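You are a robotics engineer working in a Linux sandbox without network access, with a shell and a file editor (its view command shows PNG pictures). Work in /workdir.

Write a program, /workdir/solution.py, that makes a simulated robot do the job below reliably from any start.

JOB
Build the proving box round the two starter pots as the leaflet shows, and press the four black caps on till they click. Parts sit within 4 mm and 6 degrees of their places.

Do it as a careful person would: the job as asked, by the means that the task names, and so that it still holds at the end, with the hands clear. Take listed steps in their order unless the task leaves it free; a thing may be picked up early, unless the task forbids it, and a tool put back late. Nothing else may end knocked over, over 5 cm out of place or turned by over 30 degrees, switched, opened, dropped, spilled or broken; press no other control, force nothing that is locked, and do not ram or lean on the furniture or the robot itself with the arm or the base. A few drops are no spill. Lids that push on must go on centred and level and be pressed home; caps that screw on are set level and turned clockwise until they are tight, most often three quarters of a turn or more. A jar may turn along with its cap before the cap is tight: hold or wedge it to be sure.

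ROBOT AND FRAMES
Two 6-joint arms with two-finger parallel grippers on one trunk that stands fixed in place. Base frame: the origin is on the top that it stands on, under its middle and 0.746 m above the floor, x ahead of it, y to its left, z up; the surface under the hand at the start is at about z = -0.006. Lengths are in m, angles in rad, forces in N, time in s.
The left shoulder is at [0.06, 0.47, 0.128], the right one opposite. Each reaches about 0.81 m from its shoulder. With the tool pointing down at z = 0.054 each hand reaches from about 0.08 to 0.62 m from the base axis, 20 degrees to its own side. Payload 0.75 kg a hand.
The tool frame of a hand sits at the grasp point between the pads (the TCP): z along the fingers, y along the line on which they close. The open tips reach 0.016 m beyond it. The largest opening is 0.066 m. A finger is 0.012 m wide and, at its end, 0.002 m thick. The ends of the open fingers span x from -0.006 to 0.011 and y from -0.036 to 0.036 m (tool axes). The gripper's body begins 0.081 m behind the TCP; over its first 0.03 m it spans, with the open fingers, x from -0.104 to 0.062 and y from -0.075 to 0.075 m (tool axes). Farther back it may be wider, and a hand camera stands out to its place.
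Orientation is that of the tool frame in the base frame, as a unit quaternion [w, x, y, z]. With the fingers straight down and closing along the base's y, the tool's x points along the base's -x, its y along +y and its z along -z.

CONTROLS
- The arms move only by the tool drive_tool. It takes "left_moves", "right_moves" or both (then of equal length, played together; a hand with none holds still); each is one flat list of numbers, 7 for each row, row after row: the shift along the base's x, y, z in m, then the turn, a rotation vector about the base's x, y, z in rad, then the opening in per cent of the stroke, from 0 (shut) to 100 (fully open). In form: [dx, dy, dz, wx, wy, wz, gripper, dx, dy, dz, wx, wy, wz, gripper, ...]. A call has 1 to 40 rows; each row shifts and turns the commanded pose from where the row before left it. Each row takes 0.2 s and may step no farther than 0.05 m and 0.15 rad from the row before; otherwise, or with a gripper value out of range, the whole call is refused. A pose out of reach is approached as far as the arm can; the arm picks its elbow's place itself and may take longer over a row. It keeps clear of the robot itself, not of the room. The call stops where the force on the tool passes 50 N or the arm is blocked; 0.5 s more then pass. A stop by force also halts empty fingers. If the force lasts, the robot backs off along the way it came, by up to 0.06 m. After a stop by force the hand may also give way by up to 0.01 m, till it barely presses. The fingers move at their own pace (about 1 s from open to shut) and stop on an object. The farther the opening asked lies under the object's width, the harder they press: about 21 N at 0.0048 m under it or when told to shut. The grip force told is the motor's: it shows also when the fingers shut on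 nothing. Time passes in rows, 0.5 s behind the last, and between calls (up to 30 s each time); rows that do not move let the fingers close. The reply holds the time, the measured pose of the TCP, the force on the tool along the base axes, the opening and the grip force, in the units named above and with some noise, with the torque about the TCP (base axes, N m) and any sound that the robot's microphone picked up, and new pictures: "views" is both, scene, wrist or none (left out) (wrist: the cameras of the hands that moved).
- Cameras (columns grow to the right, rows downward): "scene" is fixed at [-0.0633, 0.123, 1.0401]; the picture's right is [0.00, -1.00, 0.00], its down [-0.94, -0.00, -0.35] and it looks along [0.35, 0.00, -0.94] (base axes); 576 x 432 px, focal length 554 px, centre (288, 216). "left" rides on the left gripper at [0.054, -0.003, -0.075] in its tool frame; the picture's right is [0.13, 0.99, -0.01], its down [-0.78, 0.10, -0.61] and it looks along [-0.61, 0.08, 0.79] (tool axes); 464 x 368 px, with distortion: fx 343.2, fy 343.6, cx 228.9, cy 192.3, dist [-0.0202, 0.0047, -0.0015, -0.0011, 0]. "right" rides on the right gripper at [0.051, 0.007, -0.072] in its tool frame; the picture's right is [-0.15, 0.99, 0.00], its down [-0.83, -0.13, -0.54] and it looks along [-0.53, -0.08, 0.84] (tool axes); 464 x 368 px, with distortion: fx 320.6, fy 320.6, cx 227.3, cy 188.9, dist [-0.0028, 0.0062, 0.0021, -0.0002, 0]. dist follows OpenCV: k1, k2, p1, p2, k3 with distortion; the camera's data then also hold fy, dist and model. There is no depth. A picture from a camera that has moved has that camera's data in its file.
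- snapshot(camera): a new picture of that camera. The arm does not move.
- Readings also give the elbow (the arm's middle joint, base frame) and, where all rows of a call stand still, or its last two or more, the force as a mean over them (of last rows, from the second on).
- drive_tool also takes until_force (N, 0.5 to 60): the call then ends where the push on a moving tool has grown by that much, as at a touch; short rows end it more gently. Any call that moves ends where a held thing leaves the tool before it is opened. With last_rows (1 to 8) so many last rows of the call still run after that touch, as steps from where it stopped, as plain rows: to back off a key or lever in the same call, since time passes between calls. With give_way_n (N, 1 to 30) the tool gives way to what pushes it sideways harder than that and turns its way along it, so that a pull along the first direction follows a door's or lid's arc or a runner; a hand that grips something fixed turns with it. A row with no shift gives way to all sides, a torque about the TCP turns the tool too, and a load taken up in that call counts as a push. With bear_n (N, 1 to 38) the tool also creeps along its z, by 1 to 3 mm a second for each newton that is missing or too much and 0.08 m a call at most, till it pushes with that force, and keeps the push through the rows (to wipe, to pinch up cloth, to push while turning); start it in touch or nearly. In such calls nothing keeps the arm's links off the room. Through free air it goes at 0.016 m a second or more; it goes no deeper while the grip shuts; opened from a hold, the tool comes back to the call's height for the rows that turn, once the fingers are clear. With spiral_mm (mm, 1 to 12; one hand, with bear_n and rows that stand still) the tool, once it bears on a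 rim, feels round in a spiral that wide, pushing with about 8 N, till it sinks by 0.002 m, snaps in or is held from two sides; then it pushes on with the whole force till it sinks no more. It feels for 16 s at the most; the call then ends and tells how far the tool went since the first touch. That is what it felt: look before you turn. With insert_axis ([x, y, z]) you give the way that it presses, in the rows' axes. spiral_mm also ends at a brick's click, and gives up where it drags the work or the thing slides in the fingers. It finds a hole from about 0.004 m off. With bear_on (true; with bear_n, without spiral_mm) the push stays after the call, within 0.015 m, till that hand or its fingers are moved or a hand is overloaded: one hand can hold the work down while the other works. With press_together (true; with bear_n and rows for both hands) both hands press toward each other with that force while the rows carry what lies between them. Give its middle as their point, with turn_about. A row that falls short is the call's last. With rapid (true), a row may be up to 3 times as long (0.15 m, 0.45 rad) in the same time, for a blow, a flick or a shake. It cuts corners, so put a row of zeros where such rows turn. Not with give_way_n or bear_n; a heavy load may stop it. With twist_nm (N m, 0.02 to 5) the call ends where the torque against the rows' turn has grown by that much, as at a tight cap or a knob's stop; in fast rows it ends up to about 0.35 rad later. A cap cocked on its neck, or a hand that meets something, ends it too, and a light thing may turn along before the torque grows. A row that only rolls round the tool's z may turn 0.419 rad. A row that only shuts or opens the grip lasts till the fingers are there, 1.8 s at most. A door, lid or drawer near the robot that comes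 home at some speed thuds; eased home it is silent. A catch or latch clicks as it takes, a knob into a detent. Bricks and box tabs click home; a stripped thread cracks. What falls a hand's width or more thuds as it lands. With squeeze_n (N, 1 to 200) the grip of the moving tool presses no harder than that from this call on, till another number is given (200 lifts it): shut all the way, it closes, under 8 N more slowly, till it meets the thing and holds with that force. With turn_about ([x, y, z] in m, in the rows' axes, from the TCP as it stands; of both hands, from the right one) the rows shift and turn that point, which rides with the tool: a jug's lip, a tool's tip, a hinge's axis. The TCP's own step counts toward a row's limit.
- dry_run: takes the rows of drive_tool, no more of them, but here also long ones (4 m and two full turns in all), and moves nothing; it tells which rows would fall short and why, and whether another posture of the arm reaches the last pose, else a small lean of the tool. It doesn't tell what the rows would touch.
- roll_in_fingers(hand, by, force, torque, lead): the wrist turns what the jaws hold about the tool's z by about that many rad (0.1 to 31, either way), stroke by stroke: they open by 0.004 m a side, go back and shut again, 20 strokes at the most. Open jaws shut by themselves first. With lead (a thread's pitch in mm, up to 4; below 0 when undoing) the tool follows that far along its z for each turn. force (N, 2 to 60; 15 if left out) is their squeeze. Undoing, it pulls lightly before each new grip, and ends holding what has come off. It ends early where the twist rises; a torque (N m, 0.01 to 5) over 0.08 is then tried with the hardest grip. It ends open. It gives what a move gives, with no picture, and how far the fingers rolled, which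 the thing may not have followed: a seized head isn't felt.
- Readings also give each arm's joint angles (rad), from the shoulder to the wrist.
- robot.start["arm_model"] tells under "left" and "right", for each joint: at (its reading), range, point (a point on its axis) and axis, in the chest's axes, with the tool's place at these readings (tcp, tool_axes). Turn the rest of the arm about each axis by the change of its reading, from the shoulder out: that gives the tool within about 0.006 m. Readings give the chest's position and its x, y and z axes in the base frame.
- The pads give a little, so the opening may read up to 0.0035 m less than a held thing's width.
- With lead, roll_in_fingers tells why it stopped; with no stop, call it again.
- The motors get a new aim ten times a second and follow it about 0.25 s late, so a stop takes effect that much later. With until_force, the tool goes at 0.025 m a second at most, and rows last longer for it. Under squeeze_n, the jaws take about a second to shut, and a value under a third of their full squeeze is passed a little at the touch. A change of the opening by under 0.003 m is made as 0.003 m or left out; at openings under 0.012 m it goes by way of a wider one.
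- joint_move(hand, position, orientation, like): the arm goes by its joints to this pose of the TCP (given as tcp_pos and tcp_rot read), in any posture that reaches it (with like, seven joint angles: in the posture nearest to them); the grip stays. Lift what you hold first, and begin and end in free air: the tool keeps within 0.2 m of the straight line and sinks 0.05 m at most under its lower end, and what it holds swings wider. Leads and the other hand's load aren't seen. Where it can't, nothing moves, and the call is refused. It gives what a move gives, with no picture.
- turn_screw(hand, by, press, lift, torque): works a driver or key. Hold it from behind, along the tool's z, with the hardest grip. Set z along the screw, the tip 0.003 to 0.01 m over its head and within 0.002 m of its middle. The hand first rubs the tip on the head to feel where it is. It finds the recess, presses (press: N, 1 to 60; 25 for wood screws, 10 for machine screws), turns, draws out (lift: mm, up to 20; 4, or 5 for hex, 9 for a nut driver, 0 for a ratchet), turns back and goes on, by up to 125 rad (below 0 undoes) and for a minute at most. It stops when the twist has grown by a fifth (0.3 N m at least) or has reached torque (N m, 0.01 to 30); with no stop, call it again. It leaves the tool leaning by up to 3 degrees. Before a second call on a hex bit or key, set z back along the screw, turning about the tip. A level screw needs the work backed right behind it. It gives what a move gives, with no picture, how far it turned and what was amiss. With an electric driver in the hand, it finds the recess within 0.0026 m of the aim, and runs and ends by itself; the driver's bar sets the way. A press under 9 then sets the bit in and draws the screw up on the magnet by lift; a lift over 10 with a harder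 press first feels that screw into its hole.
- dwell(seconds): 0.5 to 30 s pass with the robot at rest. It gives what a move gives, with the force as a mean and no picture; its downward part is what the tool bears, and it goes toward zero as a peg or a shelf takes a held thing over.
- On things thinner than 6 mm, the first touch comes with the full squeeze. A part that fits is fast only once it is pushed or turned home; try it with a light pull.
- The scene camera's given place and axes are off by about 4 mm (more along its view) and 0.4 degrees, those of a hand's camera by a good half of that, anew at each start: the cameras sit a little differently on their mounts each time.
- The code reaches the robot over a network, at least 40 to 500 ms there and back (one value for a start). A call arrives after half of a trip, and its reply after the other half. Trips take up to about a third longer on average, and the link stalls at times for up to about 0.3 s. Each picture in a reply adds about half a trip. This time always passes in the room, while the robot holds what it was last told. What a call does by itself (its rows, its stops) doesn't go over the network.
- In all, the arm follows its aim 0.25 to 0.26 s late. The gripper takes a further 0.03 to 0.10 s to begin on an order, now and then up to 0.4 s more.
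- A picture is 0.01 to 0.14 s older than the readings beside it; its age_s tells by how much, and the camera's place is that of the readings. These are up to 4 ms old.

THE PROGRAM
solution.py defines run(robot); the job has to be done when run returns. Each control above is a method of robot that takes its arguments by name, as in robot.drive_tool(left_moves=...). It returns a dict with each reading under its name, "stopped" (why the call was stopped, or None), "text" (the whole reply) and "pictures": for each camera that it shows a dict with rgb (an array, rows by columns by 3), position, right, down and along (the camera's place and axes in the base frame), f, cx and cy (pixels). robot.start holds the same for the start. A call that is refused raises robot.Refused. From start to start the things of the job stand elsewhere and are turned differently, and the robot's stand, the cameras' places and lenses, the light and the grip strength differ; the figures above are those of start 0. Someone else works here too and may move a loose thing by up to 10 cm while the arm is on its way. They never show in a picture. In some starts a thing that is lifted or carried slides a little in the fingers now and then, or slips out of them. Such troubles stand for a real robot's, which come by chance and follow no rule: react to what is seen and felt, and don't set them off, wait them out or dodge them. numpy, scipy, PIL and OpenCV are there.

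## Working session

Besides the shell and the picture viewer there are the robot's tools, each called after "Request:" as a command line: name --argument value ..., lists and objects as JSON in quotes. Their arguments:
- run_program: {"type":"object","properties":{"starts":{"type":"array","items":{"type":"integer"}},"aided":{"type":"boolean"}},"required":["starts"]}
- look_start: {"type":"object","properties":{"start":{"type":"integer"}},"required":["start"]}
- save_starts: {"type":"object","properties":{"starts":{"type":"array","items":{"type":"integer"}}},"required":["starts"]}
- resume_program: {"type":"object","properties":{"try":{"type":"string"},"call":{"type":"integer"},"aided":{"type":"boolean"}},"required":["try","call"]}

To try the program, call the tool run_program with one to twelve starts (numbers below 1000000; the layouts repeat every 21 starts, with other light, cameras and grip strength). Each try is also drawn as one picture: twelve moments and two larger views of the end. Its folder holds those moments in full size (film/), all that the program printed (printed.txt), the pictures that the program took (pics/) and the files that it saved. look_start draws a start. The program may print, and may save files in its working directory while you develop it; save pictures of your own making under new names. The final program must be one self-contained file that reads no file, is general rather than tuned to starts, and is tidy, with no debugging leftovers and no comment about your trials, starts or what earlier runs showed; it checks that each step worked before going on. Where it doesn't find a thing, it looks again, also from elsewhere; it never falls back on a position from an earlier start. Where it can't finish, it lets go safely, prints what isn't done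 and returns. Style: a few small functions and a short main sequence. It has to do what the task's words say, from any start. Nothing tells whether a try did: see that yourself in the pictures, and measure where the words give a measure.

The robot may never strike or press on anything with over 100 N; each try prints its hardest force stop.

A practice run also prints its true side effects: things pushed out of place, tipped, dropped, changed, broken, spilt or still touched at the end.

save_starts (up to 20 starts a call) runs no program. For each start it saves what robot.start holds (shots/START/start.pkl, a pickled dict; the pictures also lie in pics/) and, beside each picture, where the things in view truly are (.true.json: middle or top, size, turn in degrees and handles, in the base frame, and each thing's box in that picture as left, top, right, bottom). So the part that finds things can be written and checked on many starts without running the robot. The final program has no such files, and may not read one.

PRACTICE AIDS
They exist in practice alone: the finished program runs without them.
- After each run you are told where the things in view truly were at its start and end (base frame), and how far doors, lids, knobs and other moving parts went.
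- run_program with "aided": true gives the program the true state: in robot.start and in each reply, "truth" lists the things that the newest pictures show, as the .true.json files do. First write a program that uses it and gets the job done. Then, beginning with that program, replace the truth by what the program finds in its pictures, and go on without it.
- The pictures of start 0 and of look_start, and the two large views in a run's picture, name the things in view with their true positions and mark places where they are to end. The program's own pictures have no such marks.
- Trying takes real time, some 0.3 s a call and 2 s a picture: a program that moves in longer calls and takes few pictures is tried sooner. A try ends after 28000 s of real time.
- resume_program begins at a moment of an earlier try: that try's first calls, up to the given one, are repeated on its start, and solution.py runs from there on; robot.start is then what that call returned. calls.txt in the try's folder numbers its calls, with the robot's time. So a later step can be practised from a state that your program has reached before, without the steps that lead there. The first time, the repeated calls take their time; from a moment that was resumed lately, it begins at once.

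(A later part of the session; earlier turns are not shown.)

View /tmp/o.png

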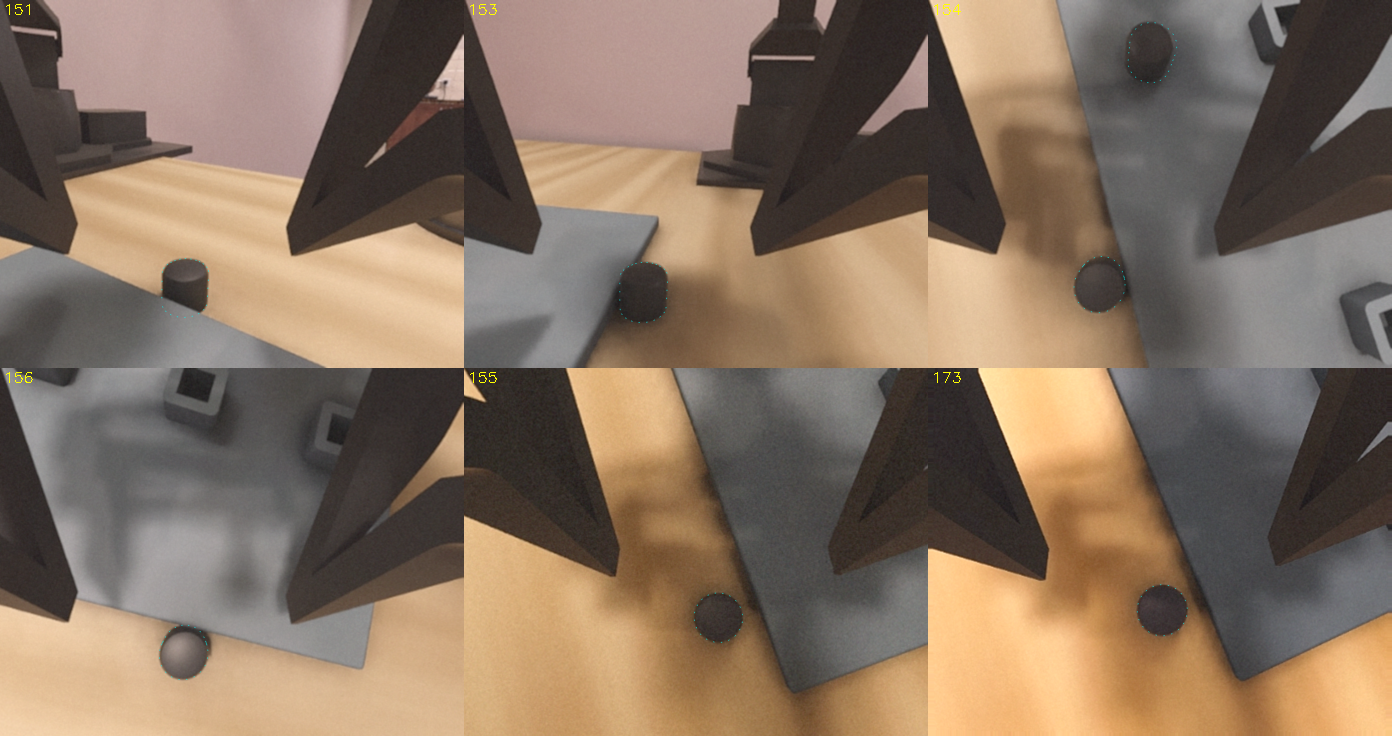

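```bash
cd /workdir && ls && wc -l src/*.py && mkdir -p bak/r32 && cp src/*.py bak/r32/
```

```text
bak
build.py
colours.pkl
core.py
dbg.py
e1.py
ed.py
fake.py
lf.py
pics
pnp18.pkl
pnp19.pkl
res.cfg
rp.py
runs
shots
sl.sh
sm.sh
solution.py
src
start0
sv.py
t1.py
t10.py
t11.py
t12.py
t13.py
t14.py
t15.py
t16.py
t17.py
t18.py
t19.py
t2.py
t20.py
t21.py
t22.py
t23.py
t24.py
t25.py
t26.py
t27.py
t28.py
t29.py
t3.py
t30.py
t31.py
t32.py
t33.py
t34.py
t35.py
t36.py
t37.py
t38.py
t39.py
t4.py
t40.py
t41.py
t42.py
t43.py
t44.py
t45.py
t46.py
t5.py
t50.py
t51.py
t52.py
t53.py
t54.py
t55.py
t56.py
t57.py
t58.py
t59.py
t6.py
t60.py
t61.py
t62.py
t63.py
t64.py
t65.py
t66.py
t67.py
t68.py
t69.py
t7.py
t70.py
t71.py
t72.py
t73.py
t74.py
t75.py
t76.py
t77.py
t78.py
t8.py
t9.py
tools.py
   164 src/a_math.py
   210 src/b_shapes.py
   188 src/c_world.py
   256 src/d_vision.py
   218 src/e_arm.py
   192 src/f_plan.py
   142 src/h_parts.py
   114 src/i_moves.py
   287 src/j_handle.py
   336 src/k_find.py
    48 src/kin.py
   106 src/l_survey.py
    93 src/m_job.py
   105 src/z_dev.py
    21 src/z_res.py
    32 src/z_run1.py
     8 src/z_run2.py
    20 src/z_run3.py
  2540 total
```

```bash
cd /workdir && cat src/f_plan.py src/h_parts.py
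```

```text
# ---------------------------------------------------------------- finding ways and viewpoints

POLE = 0.035  # The room taken by the scene camera's pole, which rises from the origin and leans back.
FOOT = (0.11, 0.075)  # The radius and the height of the room that an arm keeps clear round its own foot.
TOO_CROWDED = 0.8


def arm_cloud(arm, angles, gap):
    """Points all over an arm in some posture, and the room that each of them should have."""
    frames = joint_frames(arm.shoulder, angles)
    fingers = np.vstack([shape.cloud + side * gap / 2 * EY for side, shape in FINGERS.items()])
    limbs = np.vstack([apply(frames[joint], shape.cloud) for joint, shape in LIMBS.items()])
    wanted = np.r_[4 * MM - 0.1 * fingers[:, 2], np.minimum(0.11 * norm(limbs - frames[6][:3, 3], axis=1), 30 * MM)]
    return np.vstack([apply(frames[6], fingers), limbs]), wanted


def holders(world):
    """Points on each of the holders from which a part has been taken."""
    return [apply(body.origin, HOLDER.cloud) for body in world.bodies if racked(body.shape, body.origin)]


class Room:
    """All that an arm and what it holds must keep off."""

    def __init__(self, arm, ignore=None):
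        world, other = arm.world, arm.other
        postures = [other.home] if ignore else [other.posture.angles, *other.intent]
        clouds = [body.cloud() for body in world.bodies if body not in (ignore, arm.held)] + holders(world)
        self.arm, self.floor = arm, world.table.pose[2, 3] + MAT_TOP * MM * world.scale
        self.things = cKDTree(np.vstack(clouds + [-EZ]), balanced_tree=False)
        self.other = cKDTree(np.vstack([arm_cloud(other, angles, other.gap)[0] for angles in postures]))
        self.load = np.zeros((0, 3)) if ignore or not arm.held else apply(inverse(arm.hand.pose), arm.held.cloud()[::3])

    def near(self, part, pose):
        """The same room, with a lower floor if the part rests on the bare table in this pose."""
        room = copy.copy(self)
        room.floor = min(self.floor, apply(pose, part.shape.corners * part.scale)[:, 2].min())
        return room

    def crowding(self, angles, gap, extra=0.0):
        """0 where the arm has all the room it wants, 1 where it touches something."""
        (points, wanted), tool = arm_cloud(self.arm, angles, gap), tool_pose(self.arm.shoulder, angles)
        if points[:, 2].min() < self.floor - MM:
            return 1.0
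        points = np.vstack([points, apply(tool, self.load)])
        wanted = np.r_[wanted, np.full(len(self.load), 5 * MM)] + extra
        off_foot = (np.c_[norm((points - self.arm.shoulder)[:, :2], axis=1), points[:, 2]] - FOOT).max(1)
        room = np.minimum.reduce([self.things.query(points, distance_upper_bound=0.035 + extra)[0] - MM,
                                  self.other.query(points, distance_upper_bound=0.06 + extra)[0] - 0.025,
                                  0.7 * (points[:, 2] - self.floor) + 0.5 * MM,
                                  np.where(norm(points - tool[:3, 3], axis=1) < 0.2, 0.7 * off_foot, 1),
                                  np.hypot(np.maximum(points[:, 0], 0), points[:, 1]) - POLE])
        return max(1 - (room / wanted).min(), self.misgiving(angles, points, wanted))

    def misgiving(self, angles, points, wanted):
        """The crowding by what may be there: in unseen room, where clutter shows, or where the arm was stopped."""
        world, cells = self.arm.world, (points - CELLS[0, 0, 0]).T / CELL
        unknown, clutter = (np.maximum(1 - map_coordinates(room, cells, order=1, mode="nearest") / wanted, 0).sum()
                            for room in (world.off_unknown, world.off_clutter))
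        stops = [0.78 - norm(angles - stop) ** 2 for stop in self.arm.stops]
        return max(0.68 * unknown / (unknown + 10), 0.78 * clutter / (clutter + 1), *stops)


def joint_path(arm, corners, pace=1.0):
    """Rows that lead through these postures."""
    corners = np.array(corners)
    lengths = [max(norm(step[:3] * (0.5, 0.45, 0.35)) / 0.045, norm(difference(*poses)[3:]) / 0.13,
                   abs(step).max() / 0.2)
               for step, poses in zip(np.diff(corners, axis=0),
                                      itertools.pairwise(tool_pose(arm.shoulder, angles) for angles in corners))]
    marks = np.r_[0, np.cumsum(lengths)] / pace + 1e-9 * np.arange(len(corners))
    return np.array([np.interp(eased(marks[-1]) * marks[-1], marks, column) for column in corners.T]).T


def lifted(arm, angles, height, inward):
    """The posture with the wrist higher up and nearer to the shoulder."""
    pose = raised(tool_pose(arm.shoulder, angles), height)
    for pull in np.arange(inward, inward + 0.2, 0.02):
        above = joint_angles(arm.shoulder, frame(-pull * rot(EZ * angles[0])[:, 0]) @ pose)
        if above is not None and above[2] > LOWEST[2]:
            above[3:] += np.round((angles - above)[3:] / (2 * np.pi)) * 2 * np.pi
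            return np.clip(above, LOWEST, HIGHEST)
    return angles


def path_crowding(room, path, limit):
    places = np.array([tool_pose(room.arm.shoulder, angles)[:3, 3] for angles in path])
    from_ends = np.minimum(norm(places - places[0], axis=1), norm(places - places[-1], axis=1))
    worst = 0.0
    for angles, distance in zip(path, from_ends):
        if worst < limit and distance > 5 * MM:
            worst = max(worst, room.crowding(angles, max(room.arm.gap, room.arm.opening), min(0.3 * distance, 20 * MM)))
    return worst


def clear_way(arm, goal, tries):
    """The lowest clear way to a posture, or None. A narrow way is gone slowly."""
    room, start = Room(arm), arm.posture.angles
    rise = tool_pose(arm.shoulder, goal)[2, 3] - arm.hand.pose[2, 3]
    best, least = None, TOO_CROWDED
    for attempt in range(tries):
        height = min(0.03 * attempt, RANDOM.uniform(0.1, 0.25))
        inward = RANDOM.uniform(0, 0.15, 2) * (attempt > 4) * (RANDOM.random(2) < 0.6)
        aside = (np.clip(start + RANDOM.normal(0, (0.3, 0.1, 0.1, 0.3, 0.3, 0.5)), LOWEST, HIGHEST)
                 if attempt > 30 else start)
        corners = [start, aside, lifted(arm, aside, max(height + min(rise, 0), 0) + max(rise, 0), inward[0]),
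                   lifted(arm, goal, max(height - max(rise, 0), 0) - min(rise, 0), inward[1]), goal]
        crowding = path_crowding(room, joint_path(arm, corners), least)
        if crowding < least:
            best, least = joint_path(arm, corners, 1 if crowding < 0.55 else 0.3), crowding
        if least <= 0.01 * attempt:
            break
    return best


def reach_any(arm, goals):
    """Takes the empty hand to the first of a few postures to which there is a clear way."""
    arm.opening = STROKE
    for goal in itertools.islice(goals, 6):
        path = clear_way(arm, goal, 20)
        if path is not None:
            arm.traverse(path)
            return True
    return False


def travel(arm, goal):
    path = None if goal is None else clear_way(arm, goal, 120)
    if path is None:
        if Room(arm).crowding(arm.posture.angles, STROKE) > TOO_CROWDED:
            arm.glide(raised(arm.hand.pose, 0.03))
        raise Trouble(f"no clear way for the {arm.name} arm")
    arm.traverse(path)


def park(arm):
    arm.intent = []
    if abs(arm.home - arm.posture.angles).max() > 0.1:
        travel(arm, arm.home)


def make_room(arm):
    """Parks the other arm; where this one stands in its way, this one goes first."""
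    try:
        park(arm.other)
    except Trouble:
        park(arm)
        park(arm.other)


def viewpoints(arm, focus, distances, slopes, tries=600):
    """Clear postures from which the hand's camera has focus before it, beyond the fingertips."""
    room, sight = Room(arm), unit(np.array([-0.6, 0, 0.8]))
    for _ in range(tries):
        axes = (rot(EZ * RANDOM.uniform(0, 2 * np.pi)) @ rot(EY * RANDOM.uniform(*slopes) * DEG)
                @ rot(EZ * RANDOM.uniform(0, 2 * np.pi)) @ DOWN @ rot(EY * math.asin(0.6)))
        angles = arm.solve(frame(focus - axes @ (sight * RANDOM.uniform(*distances) + arm.mount.value[:3, 3]), axes))
        if angles is not None and abs(angles[3]) < 1.4 and room.crowding(angles, STROKE, 15 * MM) == 0:
            yield angles


def doubt(part, seat, view=None):
    """How far off the part's feet may lie against what they go into, once the view has been used."""
    world, rows, guides = part.world, [], [guide.part for guide, _ in seat.guides] or [seat.ground]
    for point in apply(part.pose, part.feet):
        motion = part.motion() - min(guides, key=lambda body: norm(body.pose[:3, 3] - point)).motion()
        rows.append((motion[:3] + np.cross(motion[3:].T, point).T) * [[1], [1], [0.3]])
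    rows = np.vstack(rows)
    variance = np.einsum("ij,ij", rows @ world.covariance, rows)
    if view:
        modes = free_modes([view], [part, *seat.landmarks])
        precision = np.eye(modes.shape[1])
        for _, edges in expected_edges([view], [part, *seat.landmarks], modes):
            precision += edges.rates.T * edges.precision @ edges.rates
        rows = rows @ modes
        variance -= np.einsum("ij,ij", rows - rows @ np.linalg.inv(precision), rows)
    return math.sqrt(max(variance, 0) / len(part.feet))


def watch(arm, part, seat):
    """Takes the arm to where its camera tells most about the part's place against the seat."""
    def promise(angles):
        view, posture = copy.copy(arm.view), Posture(arm.shoulder, arm.errors, arm.as_read(angles))
        view.chain = [posture, arm.slack, arm.mount]
        view.robot = arm.fingers_at(posture) + arm.other.limbs
        return doubt(part, seat, view) * (1 + 0.03 * norm(angles - arm.posture.angles))

    focus = (part.middle + part.pose[:3, 3]) / 2
    return any(reach_any(arm, sorted(itertools.islice(viewpoints(arm, focus, distances, (15, 80)), 25), key=promise))
               for distances in ((0.17, 0.3), (0.3, 0.5)))


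# ---------------------------------------------------------------- the parts and their seats

def grips(point, width, turns, lean, cost=0.0):
    """Ways to pinch a part at a point (mm): turned about its z, then leaning about the line of closing."""
    return [SimpleNamespace(point=np.array(point) * MM, width=width * MM, cost=cost,
                            axes=rot(EZ * angle * DEG) @ rot(EY * slant * DEG) @ DOWN)
            for angle in turns for slant in np.arange(-lean, lean + 1, 7.5)]


# How many turns about its z leave a part the same, how deep it goes into its seat and
# how exactly it must be held over it (mm), and its grips.
HANDLING = {
    BASE: (2, 0, 1, []),
    LEAFLET: (1, 0, 1, []),
    TUBE: (24, 0, 1, []),
    DISH: (2, 4, (0.7, 0.5), grips((0, 0, 15.5), 52, [0], 60) + grips((0, 25.2, 14.5), 1.6, [0, 180], 45, 0.7)
           + grips((49.1, 0, 14.5), 1.6, [90, 270], 45, 0.9)),
    SHELF: (2, 4, 0.7, grips((0, 0, 39), 10, [90], 60) + grips((0, 0, 39), 44, [0], 60)),
    RYE: (1, 4, 1, grips((0, 0, 55), 52, range(0, 360, 15), 45)),
    WHEAT: (1, 4, 1, grips((0, 0, 55), 52, range(0, 360, 15), 45)),
    POST: (1, TENON, 0.6, grips((0, 0, 98), 20, range(0, 360, 90), 135)),
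    PANEL: (2, POST_TOP - TENON, (0.9, 0.5), grips((0, 0, 87), 4, [0], 60)),
    PANE: (2, POST_TOP - TENON, (0.9, 0.5), grips((0, 0, 87), 4, [0], 60)),
    LID: (1, PIN_TOP - POST_TOP, 1, grips((0, -16, 22), 12, [0, 180], 60)),
    CAP: (24, PIN_TOP - POST_TOP - LID_TOP, 0.9,
          grips((0, 0, 11.5), 20, [0], 135) + grips((0, 0, 5), 20, [0], 180, 0.5)),
    THERMOMETER: (24, 42, 0.9, grips((0, 0, 50), 32, [0], 120) + grips((0, 0, 45.5), 32, [0], 150, 0.3)),
}
QUARTER_TURNS = [turn(EZ * k * np.pi / 2) for k in range(4)]


def racked(shape, pose):
    """Whether a part that rests in this pose does so in a holder."""
    return shape in (POST, PANEL, PANE) and pose is not None and pose[2, 2] > 0.5


class Part(Body):
    """A part of the kit."""

    def __init__(self, world, shape, doubtful=False):
        super().__init__(world, [Link(world)], shape, sized=shape is not LEAFLET)
        count, _, leeway, self.grips = HANDLING[shape]
        self.seat, self.origin, self.doubtful = None, None, doubtful
        self.alike = [turn(EZ * 2 * np.pi * k / count) for k in range(count)]
        sole = shape.corners[shape.corners[:, 2] < shape.low[2] + 0.1 * MM].max(0)
        self.feet = np.array([(-1, -1, 0), (1, -1, 0), (1, 1, 0), (-1, 1, 0)]) * sole
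        along, across = np.broadcast_to(leeway, 2)
        twist = 50 if count > 2 else along / max(norm(sole), 0.02)
        self.tolerances = np.array([along, across, 2.5, 25, 25, twist]) * MM

    def hold(self, grip):
        """The pose of the tool in the part's frame."""
        return frame(grip.point * self.scale, grip.axes) @ frame(-PINCH)

    def relabel(self, twist):
        """Takes another frame on the part for its own."""
        link = self.chain[-1]
        link.value = link.value @ twist
        link.derive(adjoint(inverse(twist)) @ link.rows())


class Seat:
    """A place on the base (mm, degrees). It follows its guides: points on the parts in other seats."""

    def __init__(self, base, name, shape, place, angle=0, guides=()):
        self.ground, self.name, self.shape, self.guides, self.part = base, name, shape, guides, None
        self.place, self.axes = np.array(place) * MM, rot(EZ * angle * DEG)
        self.depth, self.fast = HANDLING[shape][1] * MM, False

    @property
    def entry(self):
        return self.depth * self.ground.scale

    @property
    def shallow(self):
        return self.depth < 5 * MM

    @property
    def landmarks(self):
        """The base, and the parts on it that tell best where this seat is."""
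        guides, bodies = [seat.part for seat, _ in self.guides], self.ground.world.bodies
        others = [body for body in bodies if body.seat and (body.shape in (POST, LID) or body in guides)]
        return [self.ground, *others] if self.ground.shape else []

    @property
    def nominal(self):
        return self.ground.pose @ frame(self.place * self.ground.scale, self.axes)

    @property
    def pose(self):
        if not self.guides:
            return self.nominal
        meant = apply(self.ground.pose, [np.array(point) * MM * self.ground.scale for _, point in self.guides])
        found = np.array([apply(seat.part.pose @ inverse(seat.nominal), point)
                          for (seat, _), point in zip(self.guides, meant)])
        middle, levers = meant.mean(0), meant - meant.mean(0)
        twist = np.cross(levers, found - meant)[:, 2].sum() / ((levers ** 2).sum() + 1e-6)
        shift = (found - meant).mean(0) * (1, 1, 0)
        return frame(middle + shift, rot(EZ * twist)) @ frame(-middle) @ self.nominal

    def heights(self, part):
        """How far each of the part's feet is above its place."""
        return (apply(part.pose, part.feet) - apply(self.nominal, part.feet))[:, 2]

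    def is_under(self, part):
        """Whether the part is in this seat or straight above it."""
        errors = min((difference(part.pose @ alike, self.nominal) for alike in part.alike),
                     key=lambda step: norm(step[3:]))
        return norm(errors[:2]) < 2.4 * MM and norm(errors[3:5 if len(part.alike) > 2 else 6]) < 5 * DEG

    def holds(self, part):
        return self.is_under(part) and self.heights(part).max() < 3.4 * MM


def spot(part, pose):
    """A place on the table, as a seat."""
    seat = Seat(part.world.table, "table", part.shape, (pose[:3, 3] - part.world.table.pose[:3, 3]) / MM)
    seat.axes, seat.depth = pose[:3, :3], 15 * MM * racked(part.shape, pose)
    return seat


def leaflet(base):
    """The seats, in the order in which they are filled."""
    floor, eaves = BOARD + 1.1, BOARD + POST_TOP - TENON
    dish, shelf = Seat(base, "water dish", DISH, (0, 0, BOARD + 0.3)), Seat(base, "pot shelf", SHELF, (0, 0, floor))
    pots = [Seat(base, name, shape, (x, 0, floor + SHELF_TOP + 1), 0, [(shelf, (x, 0, floor + SHELF_TOP))])
            for name, shape, x in (("rye pot", RYE, -RING), ("wheat pot", WHEAT, RING))]
    posts = [Seat(base, f"post {k + 1}", POST, (*corner, BOARD - TENON), 90 * k) for k, corner in enumerate(CORNERS)]
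    tops = [(post, (*corner, eaves)) for post, corner in zip(posts, CORNERS)]
    panels = [Seat(base, f"{name} end panel", PANEL, (side, 0, BOARD), 90,
                   [(post, (x, 0.85 * y, z)) for post, (x, y, z) in tops if x == side])
              for name, side in (("left", -85), ("right", 85))]
    panes = [Seat(base, f"{name} pane", PANE, (0, side, BOARD), 0,
                  [(post, (0.91 * x, y, z)) for post, (x, y, z) in tops if y == side])
             for name, side in (("back", 50), ("front", -50))]
    lid = Seat(base, "lid", LID, (0, 0, eaves), 0, tops)
    caps = [Seat(base, f"cap {k + 1}", CAP, (*corner, eaves + LID_TOP), 0, [(posts[k], (*corner, eaves + 15))])
            for k, corner in enumerate(CORNERS)]
    thermometer = Seat(base, "thermometer", THERMOMETER, (*VENT, eaves + LID_TOP - 42), 0, [(lid, (*VENT, eaves))])
    return [dish, shelf, *pots, *posts, *panels, *panes, lid, *caps, thermometer]
```

```bash
cd /workdir && cat src/i_moves.py src/j_handle.py
```

```text
# ---------------------------------------------------------------- choosing arms and grips

STANDOFF, LIFT, HOVER, SPARE, RELEASE = 0.05, 0.035, 0.015, 0.016, 0.007
AWKWARD, IMPOSSIBLE = 3.5, 12


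def best_posture(room, poses, opening, lift):
    """Of some poses of the tool, the handiest one: its cost and its number."""
    arm, choices = room.arm, []
    for number, pose in enumerate(poses):
        angles = arm.solve(pose) if pose[2, 2] < -0.25 else None
        if angles is not None:
            postures = [angles, arm.solve(backed(pose, STANDOFF)), arm.solve(raised(pose, lift))]
            if all(item is not None and abs(item - angles).max() < 1 for item in postures):
                elbow, wrist = np.min(postures, axis=0)[[2, 4]]
                cost = 1 + pose[2, 2] + max(1.1 - elbow, 0) ** 2 + max(0.7 - wrist, 0) + 0.1 * angles[3] ** 2
                choices.append((cost + 0.01 * angles[5] ** 2, number, postures))
    best = (np.inf, 0)
    for cost, number, postures in sorted(choices):
        if cost < best[0]:
            crowding = max(room.crowding(angles, opening) for angles in postures[:2])
            if crowding < TOO_CROWDED + 0.1 * bool(arm.held):
                best = min(best, (cost + 2 * crowding ** 2 + 25 * max(crowding - 0.63, 0), number))
    return best


def best_release(room, part, hold, seat, width, budget=np.inf):
    """The cost of bringing a part so held into a seat, which way round, and how early it is let go.

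    A part that slides deep into its seat may be let go a little early, to keep the hand off the box.
    """
    best, goal = (np.inf, 0, 0), seat.pose
    for early in np.arange(0, min(seat.entry - 0.025, 0.03), 0.007) if seat.entry > 0.03 else [0]:
        if 30 * early < min(budget, best[0]):
            poses = [raised(goal, early) @ alike @ hold for alike in part.alike]
            cost, number = best_posture(room.near(part, goal), poses, width + RELEASE, seat.entry + HOVER - early)
            best = min(best, (cost + 30 * early, number, early))
    return best


def plan_move(part, start, seat, budget=IMPOSSIBLE, picks=None):
    """The arm and the grip that best bring the part from start into a seat; its cost is the budget if none does.

    Plans with the same start may share what they work out in picks.
    """
    best, goal = SimpleNamespace(cost=budget, part=part, seat=seat), seat.pose
    lift, picks = part.seat.entry + HOVER if part.seat else LIFT, {} if picks is None else picks
    for room in [Room(arm, part) for arm in part.world.arms]:
        for grip in sorted(part.grips, key=lambda item: item.cost + 2 * item.axes[2, 2]):
            holds, width = np.array(part.alike) @ part.hold(grip), grip.width * part.scale
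            if grip.cost + 2 + sum((pose @ holds)[:, 2, 2].min() for pose in (start, goal)) < best.cost:
                if (key := (room.arm, id(grip))) not in picks:
                    picks[key] = best_posture(room.near(part, start), start @ holds, min(width + SPARE, STROKE), lift)
                cost, number = picks[key]
                if cost < best.cost:
                    cost += grip.cost + best_release(room, part, holds[0], seat, width, best.cost - cost)[0]
                if cost < best.cost:
                    best = SimpleNamespace(cost=cost, part=part, seat=seat, arm=room.arm, width=width,
                                           hold=holds[number])
    return best


def vacant(part, poses, clouds):
    """Those of these poses in which the part keeps off the other parts and these clouds of points."""
    others = cKDTree(np.vstack([body.cloud() for body in part.world.bodies if body is not part] + clouds))
    return [pose for pose in poses if others.query(apply(pose, part.shape.cloud[::3] * part.scale))[0].min() > 0.015]


def stopovers(part):
    """Poses in which the part can be set down where it or another part has stood."""
    world, shape = part.world, part.shape
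    places = [(body.origin, body.shape) for body in world.bodies if body.seat and body.origin is not None]
    twists = QUARTER_TURNS if shape is POST else [frame()]
    as_twins, anyhow = [pose @ twist for pose, other in places if other is shape for twist in twists], []
    ups = LAID.get(shape, (EZ,))[:1] + (FALLEN.get(shape, ()) if part.pose[2, 2] < 0.5 else ())
    for (pose, other), up, angle in itertools.product([(part.pose, shape), *places], ups, range(0, 360, 30)):
        axes, there = rot(EZ * angle * DEG) @ facing_up(up), apply(pose, other.corners * world.scale)
        if not racked(other, pose) and not racked(shape, axes):
            middle, own = axes @ shape.middle * world.scale, shape.corners @ axes.T * world.scale
            anyhow.append(frame((*(there.mean(0) - middle)[:2], there[:, 2].min() - own[:, 2].min()), axes))
    return vacant(part, as_twins, []) + vacant(part, anyhow, holders(world))


def by_way_of_table(part, seat, budget):
    """The first half of an easy move with a stopover, or None."""
    best, picks = None, {}
    for tried, pose in enumerate(RANDOM.permutation(stopovers(part))):
        if tried < 16 or not best:
            left = budget - plan_move(part, pose, seat, budget).cost
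            if left > 0 and (plan := plan_move(part, part.pose, spot(part, pose), left, picks)).cost < left:
                best, budget = plan, budget - left + plan.cost
    return best


def by_moving_up(part, seat, seats):
    """The move by which a twin of the part goes on to the seat and leaves its own one to it, or None."""
    twins = [other.part for other in seats if other.part and plan_move(part, part.pose, other).cost < IMPOSSIBLE]
    return next((plan for twin in twins if (plan := plan_move(twin, twin.pose, seat)).cost < IMPOSSIBLE), None)


def next_move(seats, parts):
    """Shares out the parts among the empty seats and gives the easiest move."""
    plans = [[plan_move(part, part.pose, seat) for part in parts] for seat in seats if not seat.part]
    costs = np.array([[plan.cost for plan in row] for row in plans])
    pairs = zip(*linear_sum_assignment(costs ** 2))
    best = min((plans[row][column] for row, column in pairs), key=lambda plan: plan.cost)
    part, seat = best.part, best.seat
    if best.cost == IMPOSSIBLE or best.cost > AWKWARD and not racked(part.shape, part.pose):
        best = by_way_of_table(part, seat, best.cost - 1.5) or best
    if best.cost == IMPOSSIBLE and not (best := by_moving_up(part, seat, seats)):
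        raise part.world.lose(part, "no grip brings it to its seat")
    return best


# ---------------------------------------------------------------- keeping track

def track(views, body, shift, twist, about=None, factors=(1,), riders=()):
    """Fits a body that may have moved a little since it was last seen, or, if that fits clearly better, more."""
    world, needed = body.world, {PANE: 0.3, DISH: 0.38}.get(body.shape, 0.45)
    best = before = world.remember()
    for factor in factors:
        if needed + 0.003 * factor < 0.82:
            body.loosen(factor * np.array(shift), factor * np.array(twist), about)
            result = fit(views, [body, *riders], needed + 0.003 * factor)
            if result.good:
                best, needed = world.remember(), result.support + 0.025 + 2.5 / result.amount
            world.recall(before)
    world.recall(best)
    return best is not before


def track_seat(views, seat):
    if seat.landmarks:
        base, *riders = seat.landmarks
        for rider in riders:
            rider.loosen((0.08, 0.08, 0.02), (0.04, 0.04, 0.3 if rider.shape is POST else 0.04))
        found = track(views, base, (0.1, 0.1, 0), (0, 0, 0.05), None, (1, 15, 50), riders)
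        if not found and not riders and clearest(views, base, 1, 80):
            raise base.world.lose(base, "the base is not where it was")


def track_held(views, arm, factors=(1, 4, 12)):
    return track(views, arm.held, (0.4, 0.05, 0.4), (0.1, 0.7, 0.1), arm.hand.pose @ frame(PINCH), factors)


def still_there(views, part):
    """Whether the views show the part about where it was. A pane's tint needs views from several sides."""
    least = 0.5 * (len(views) > 1) if part.shape is PANE else 0.15
    return track(views, part, 0.3, 0.3, frame(part.middle), (1, 8)) and colour_match(views, part) > least


def observe(arm, seat):
    """Looks at the held part and its seat with both hands' cameras."""
    views = [arm.look(), arm.other.look()]
    track_seat(views, seat)
    return track_held(views, arm)


def observe_anew(arm, seat):
    """Looks at the held part and its seat from another side."""
    views = [arm.other.look()] if watch(arm.other, arm.held, seat) else [arm.look()]
    track_seat(views, seat)
    return track_held(views, arm, (0.2, 4, 12))


# ---------------------------------------------------------------- handling parts

ROUGHLY, CLOSELY, FINELY = np.array([[3, 3, 8, 60, 60, 60], [1.6, 1.6, 3, 50, 50, 50], [0.9, 0.9, 3, 25, 25, 80]]) * MM


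def check_on(arm, part, needed):
    """Makes sure from a few sides that a part is where it is thought to be."""
    views = views_of(arm, part.middle, (0.2, 0.32), 3) or views_of(arm, part.middle, (0.32, 0.5), 3)
    if not still_there(views, part) if views else needed:
        raise part.world.lose(part, "it is not where it was")
    return views


def approach(plan):
    """Brings the open hand near its grip and makes sure that the part is still there."""
    arm, part = plan.arm, plan.part
    make_room(arm)
    arm.opening = STROKE
    views = check_on(arm, part, False) if part.doubtful else []
    travel(arm, arm.solve(backed(part.pose @ plan.hold, STANDOFF)))
    if still_there([arm.look()], part):
        views.append(arm.view)
    else:
        views = check_on(arm, part, True)
        travel(arm, arm.solve(backed(part.pose @ plan.hold, STANDOFF)))
    if part.shape in (POST, CAP) and face_hollows(views, part):
        raise Trouble("it faces another way")


def pick(plan):
    arm, part = plan.arm, plan.part
    approach(plan)
    goal, part.origin = part.pose @ plan.hold, part.origin if part.seat else part.pose
    arm.opening = min(plan.width + SPARE, STROKE)
    for pose, tolerances in ((backed(goal, 0.03), ROUGHLY), (goal, CLOSELY)):
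        arm.glide(pose)
        arm.settle_at(pose, PINCH, tolerances)
    miss = (apply(inverse(arm.hand.pose) @ goal, PINCH) - PINCH) * (1, 0, 1)
    if norm(miss) > 3.5 * MM:
        arm.stops.append(arm.posture.angles)
        arm.glide(backed(goal, STANDOFF))
        raise Trouble("something is in the fingers' way")
    arm.open_to(0)
    if not 0.9 * plan.width - 2.6 * MM < arm.gap < plan.width + 3 * MM:
        arm.open_to(plan.width + SPARE)
        arm.glide(backed(goal, STANDOFF))
        raise part.world.lose(part, "the fingers missed it")
    part.put(arm.hand.pose @ frame(miss) @ inverse(plan.hold), arm.hand)
    play = 0.3 if part.shape.thin else 1.5
    part.loosen((1, 0.3 * play, 1), (2.5 if part.shape is DISH else play, 2, play), arm.hand.pose @ frame(PINCH))
    part.loosen((3 * part.shape.thin, 0, 0), 0, part.pose)
    arm.held = part


def lift_clear(arm):
    """Lifts the held part straight up till it is clear of its seat and its neighbours."""
    part, things = arm.held, Room(arm).things
    if seat := part.seat:
        seat.part = part.seat = None
        arm.glide(raised(arm.hand.pose, seat.entry), 6 * MM, free=False)
    heights = np.arange(LIFT if part.pose[2, 3] < 0.1 else HOVER, 0.125, 0.01)
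    gaps = (things.query(part.cloud() + (height - 8 * MM) * EZ, distance_upper_bound=5 * MM)[0].min()
            for height in heights)
    arm.glide(raised(arm.hand.pose, next((height for height, gap in zip(heights, gaps) if gap == np.inf), heights[0])))
    if not part.shape.thin:
        track_held([arm.look()], arm)


def carry_to(arm, seat, height):
    """The pose of the tool that puts the held part so high over its seat."""
    return raised(seat.pose, height) @ inverse(arm.held.pose) @ arm.hand.pose


def bring_over(arm, seat):
    """Carries the held part over its seat, and gives the height at which it has to be let go."""
    part = arm.held
    cost, number, early = best_release(Room(arm, part), part, inverse(part.pose) @ arm.hand.pose, seat, arm.gap)
    if cost == np.inf:
        raise Trouble("it sits badly in the fingers")
    part.relabel(inverse(part.alike[number]))
    make_room(arm)
    travel(arm, arm.solve(carry_to(arm, seat, seat.entry + HOVER)))
    down = carry_to(arm, seat, early)
    arm.intent = [angles for angles in (arm.solve(down), arm.solve(backed(down, STANDOFF))) if angles is not None]
    watch(arm.other, part, seat)
    observe(arm, seat)
    return early


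def line_up(arm, seat, failures):
    """Holds the part just above the mouth of its seat and looks till both are known well enough."""
    part = arm.held
    arm.glide(carry_to(arm, seat, seat.entry + 5 * MM))
    seen = observe(arm, seat)
    for looks in range(3):
        if not seen or looks < min(failures, 1) or looks < 2 and doubt(part, seat) > 0.65 * part.tolerances[0]:
            seen = observe_anew(arm, seat) or seen
    if not seen:
        raise Trouble("it is not to be seen in the hand")


def enter(arm, seat, failures):
    """Dips the held part into the mouth of its seat, and tells whether all its feet went in.

    A hand that bears on a rim creeps away from its shoulder, so at a shallow seat it aims a little short.
    """
    part = arm.held
    line_up(arm, seat, failures)
    aside = RANDOM.standard_normal(2) * 0.3 * MM * min(max(failures - 1, 0), 3)
    aside += seat.shallow * MM * unit(arm.shoulder[:2] - seat.pose[:2, 3])
    goal, foot = frame((*aside, 0)) @ carry_to(arm, seat, seat.entry), (inverse(arm.hand.pose) @ part.pose)[:3, 3]
    arm.settle_at(goal, foot, part.tolerances, 4.5 * MM, 20, heading(seat.pose))
    arm.dip(seat.heights(part).mean() - seat.entry + 4 * MM, foot, min(seat.entry, 7 * MM))
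    if seat.shallow:
        return seat.heights(part).mean() < 1.7 * MM or norm(difference(part.pose, seat.pose)[:2]) < MM
    observe(arm, seat)
    return seat.heights(part).max() < seat.entry - 4 * MM and norm(difference(part.pose, seat.pose)[:2]) < 3 * MM


def lower(arm, seat, goal):
    """Slides the part down its seat in short stages; where it sticks, the hand eases off and lines it up anew."""
    part, jams = arm.held, 0
    while jams < 4:
        before = seat.heights(part).mean()
        stage = max(before - 14 * MM, goal)
        arm.glide(carry_to(arm, seat, stage), 8 * MM, free=False)
        height = seat.heights(part).mean()
        if stage == goal and height < max(goal, 0) + 3 * MM:
            return
        if height > (before + stage) / 2:
            jams += 1
            arm.glide(carry_to(arm, seat, height + 2 * MM), free=False)
            observe(arm, seat)
    if height > max(goal + 6 * MM, 0.4 * seat.entry):
        raise Trouble("it jams in its seat")


def release(arm, ground):
    part, arm.held, arm.intent = arm.held, None, []
    part.attach(ground)
    arm.send([arm.aim_for(arm.posture.readings)])
    arm.open_to(arm.gap + RELEASE + 2 * MM)
    arm.glide(backed(arm.hand.pose, STANDOFF))


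def inspect(arm, part, seat):
    """Finds out where a part has come to rest in its seat. A sheet that slid down its grooves is still in them."""
    fall, thin, seen = max(seat.heights(part).mean(), 0), part.shape.thin, False
    part.put(raised(seat.pose, fall / 5), seat.ground)
    part.loosen((0.6, 0.6, 1 + 0.4 * fall / MM), 0.3 if thin else (0.7, 0.7, 1.5))
    for looks in range(3):
        views = [arm.other.look()] if looks and watch(arm.other, part, seat) else [arm.look(), arm.other.look()]
        track_seat(views, seat)
        seen = track(views, part, 1, 1, factors=(0,) if thin and seat.guides else (0, 3)) or seen
        if seen and doubt(part, seat) < 0.8 * MM and (looks or seat.holds(part)):
            break
    if not seen and not thin:
        raise part.world.lose(part, "it is not where it was let go")


def place(arm, seat):
    """Puts the held part into a seat and lets go."""
    lift_clear(arm)
    early = bring_over(arm, seat)
    if not any(enter(arm, seat, failures) for failures in range(8)):
        raise Trouble("it does not go in")
    lower(arm, seat, early or -2 * MM)
    release(arm, seat.ground)


def move(plan):
    """Picks a part up and seats it. If that fails twice, the part is put back."""
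    arm, part, clicks = plan.arm, plan.part, plan.part.world.clicks
    pick(plan)
    for seat in [plan.seat] * 2 + [spot(part, part.origin)] * 2:
        try:
            place(arm, seat)
            seat.fast = part.world.clicks > clicks
            return inspect(arm, part, seat)
        except Trouble:
            if not arm.held:
                arm.glide(raised(arm.hand.pose, LIFT))
                raise
    set_down(arm)
    raise part.world.lose(part, "it could not be seated")


def set_down(arm):
    """Lowers the held part till something bears it, and lets go."""
    with contextlib.suppress(Trouble):
        height = np.inf
        while arm.hand.pose[2, 3] < height - 4 * MM:
            height = arm.hand.pose[2, 3]
            arm.glide(raised(arm.hand.pose, -12 * MM), free=False)
    if arm.held:
        release(arm, arm.world.table)


def touch(arm, target, point):
    """Brings a point of the hand down on a target."""
    goal = target @ frame(-point)
    arm.glide(raised(goal, 5 * MM))
    arm.settle_at(goal, point, FINELY, 5 * MM, 12)
    arm.dip(apply(arm.hand.pose, point)[2] - target[2, 3] + 2.5 * MM, point)


def lowest_tip(axes):
    """The point with which the shut fingertips, held this way, meet a level face."""
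    return TIP - np.clip(axes[2, 0] / 0.08, -1, 1) * 4.6 * MM * EX


def push_home(part, seat, hardest):
    """Bears on the middle of a part's top with the shut fingertips, harder and harder till it clicks."""
    corners = part.shape.corners
    top = corners[corners[:, 2] > part.shape.high[2] - 0.1 * MM].mean(0) * part.scale
    poses = [frame(apply(part.pose, top), grip.axes) @ frame(-lowest_tip(grip.axes))
             for grip in grips((0, 0, 0), 0, range(0, 360, 30), 45)]
    choices = [(*best_posture(Room(arm, part), poses, 0, HOVER), arm) for arm in part.world.arms]
    cost, number, arm = min(choices, key=lambda choice: choice[0])
    if cost == np.inf:
        raise Trouble("its top is out of reach")
    axes = poses[number][:3, :3]
    make_room(arm)
    arm.opening = 0
    travel(arm, arm.solve(raised(poses[number], HOVER)))
    arm.intent = [arm.solve(backed(poses[number], STANDOFF))]
    watch(arm.other, part, seat)
    views = [arm.look(), arm.other.look()]
    track_seat(views, seat)
    track(views, part, 0.3, 0.3)
    touch(arm, frame(apply(part.pose, top), axes), lowest_tip(axes))
    arm.bear(hardest, lowest_tip(axes))
    arm.glide(backed(poses[number], STANDOFF))
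    inspect(arm, part, seat)
```

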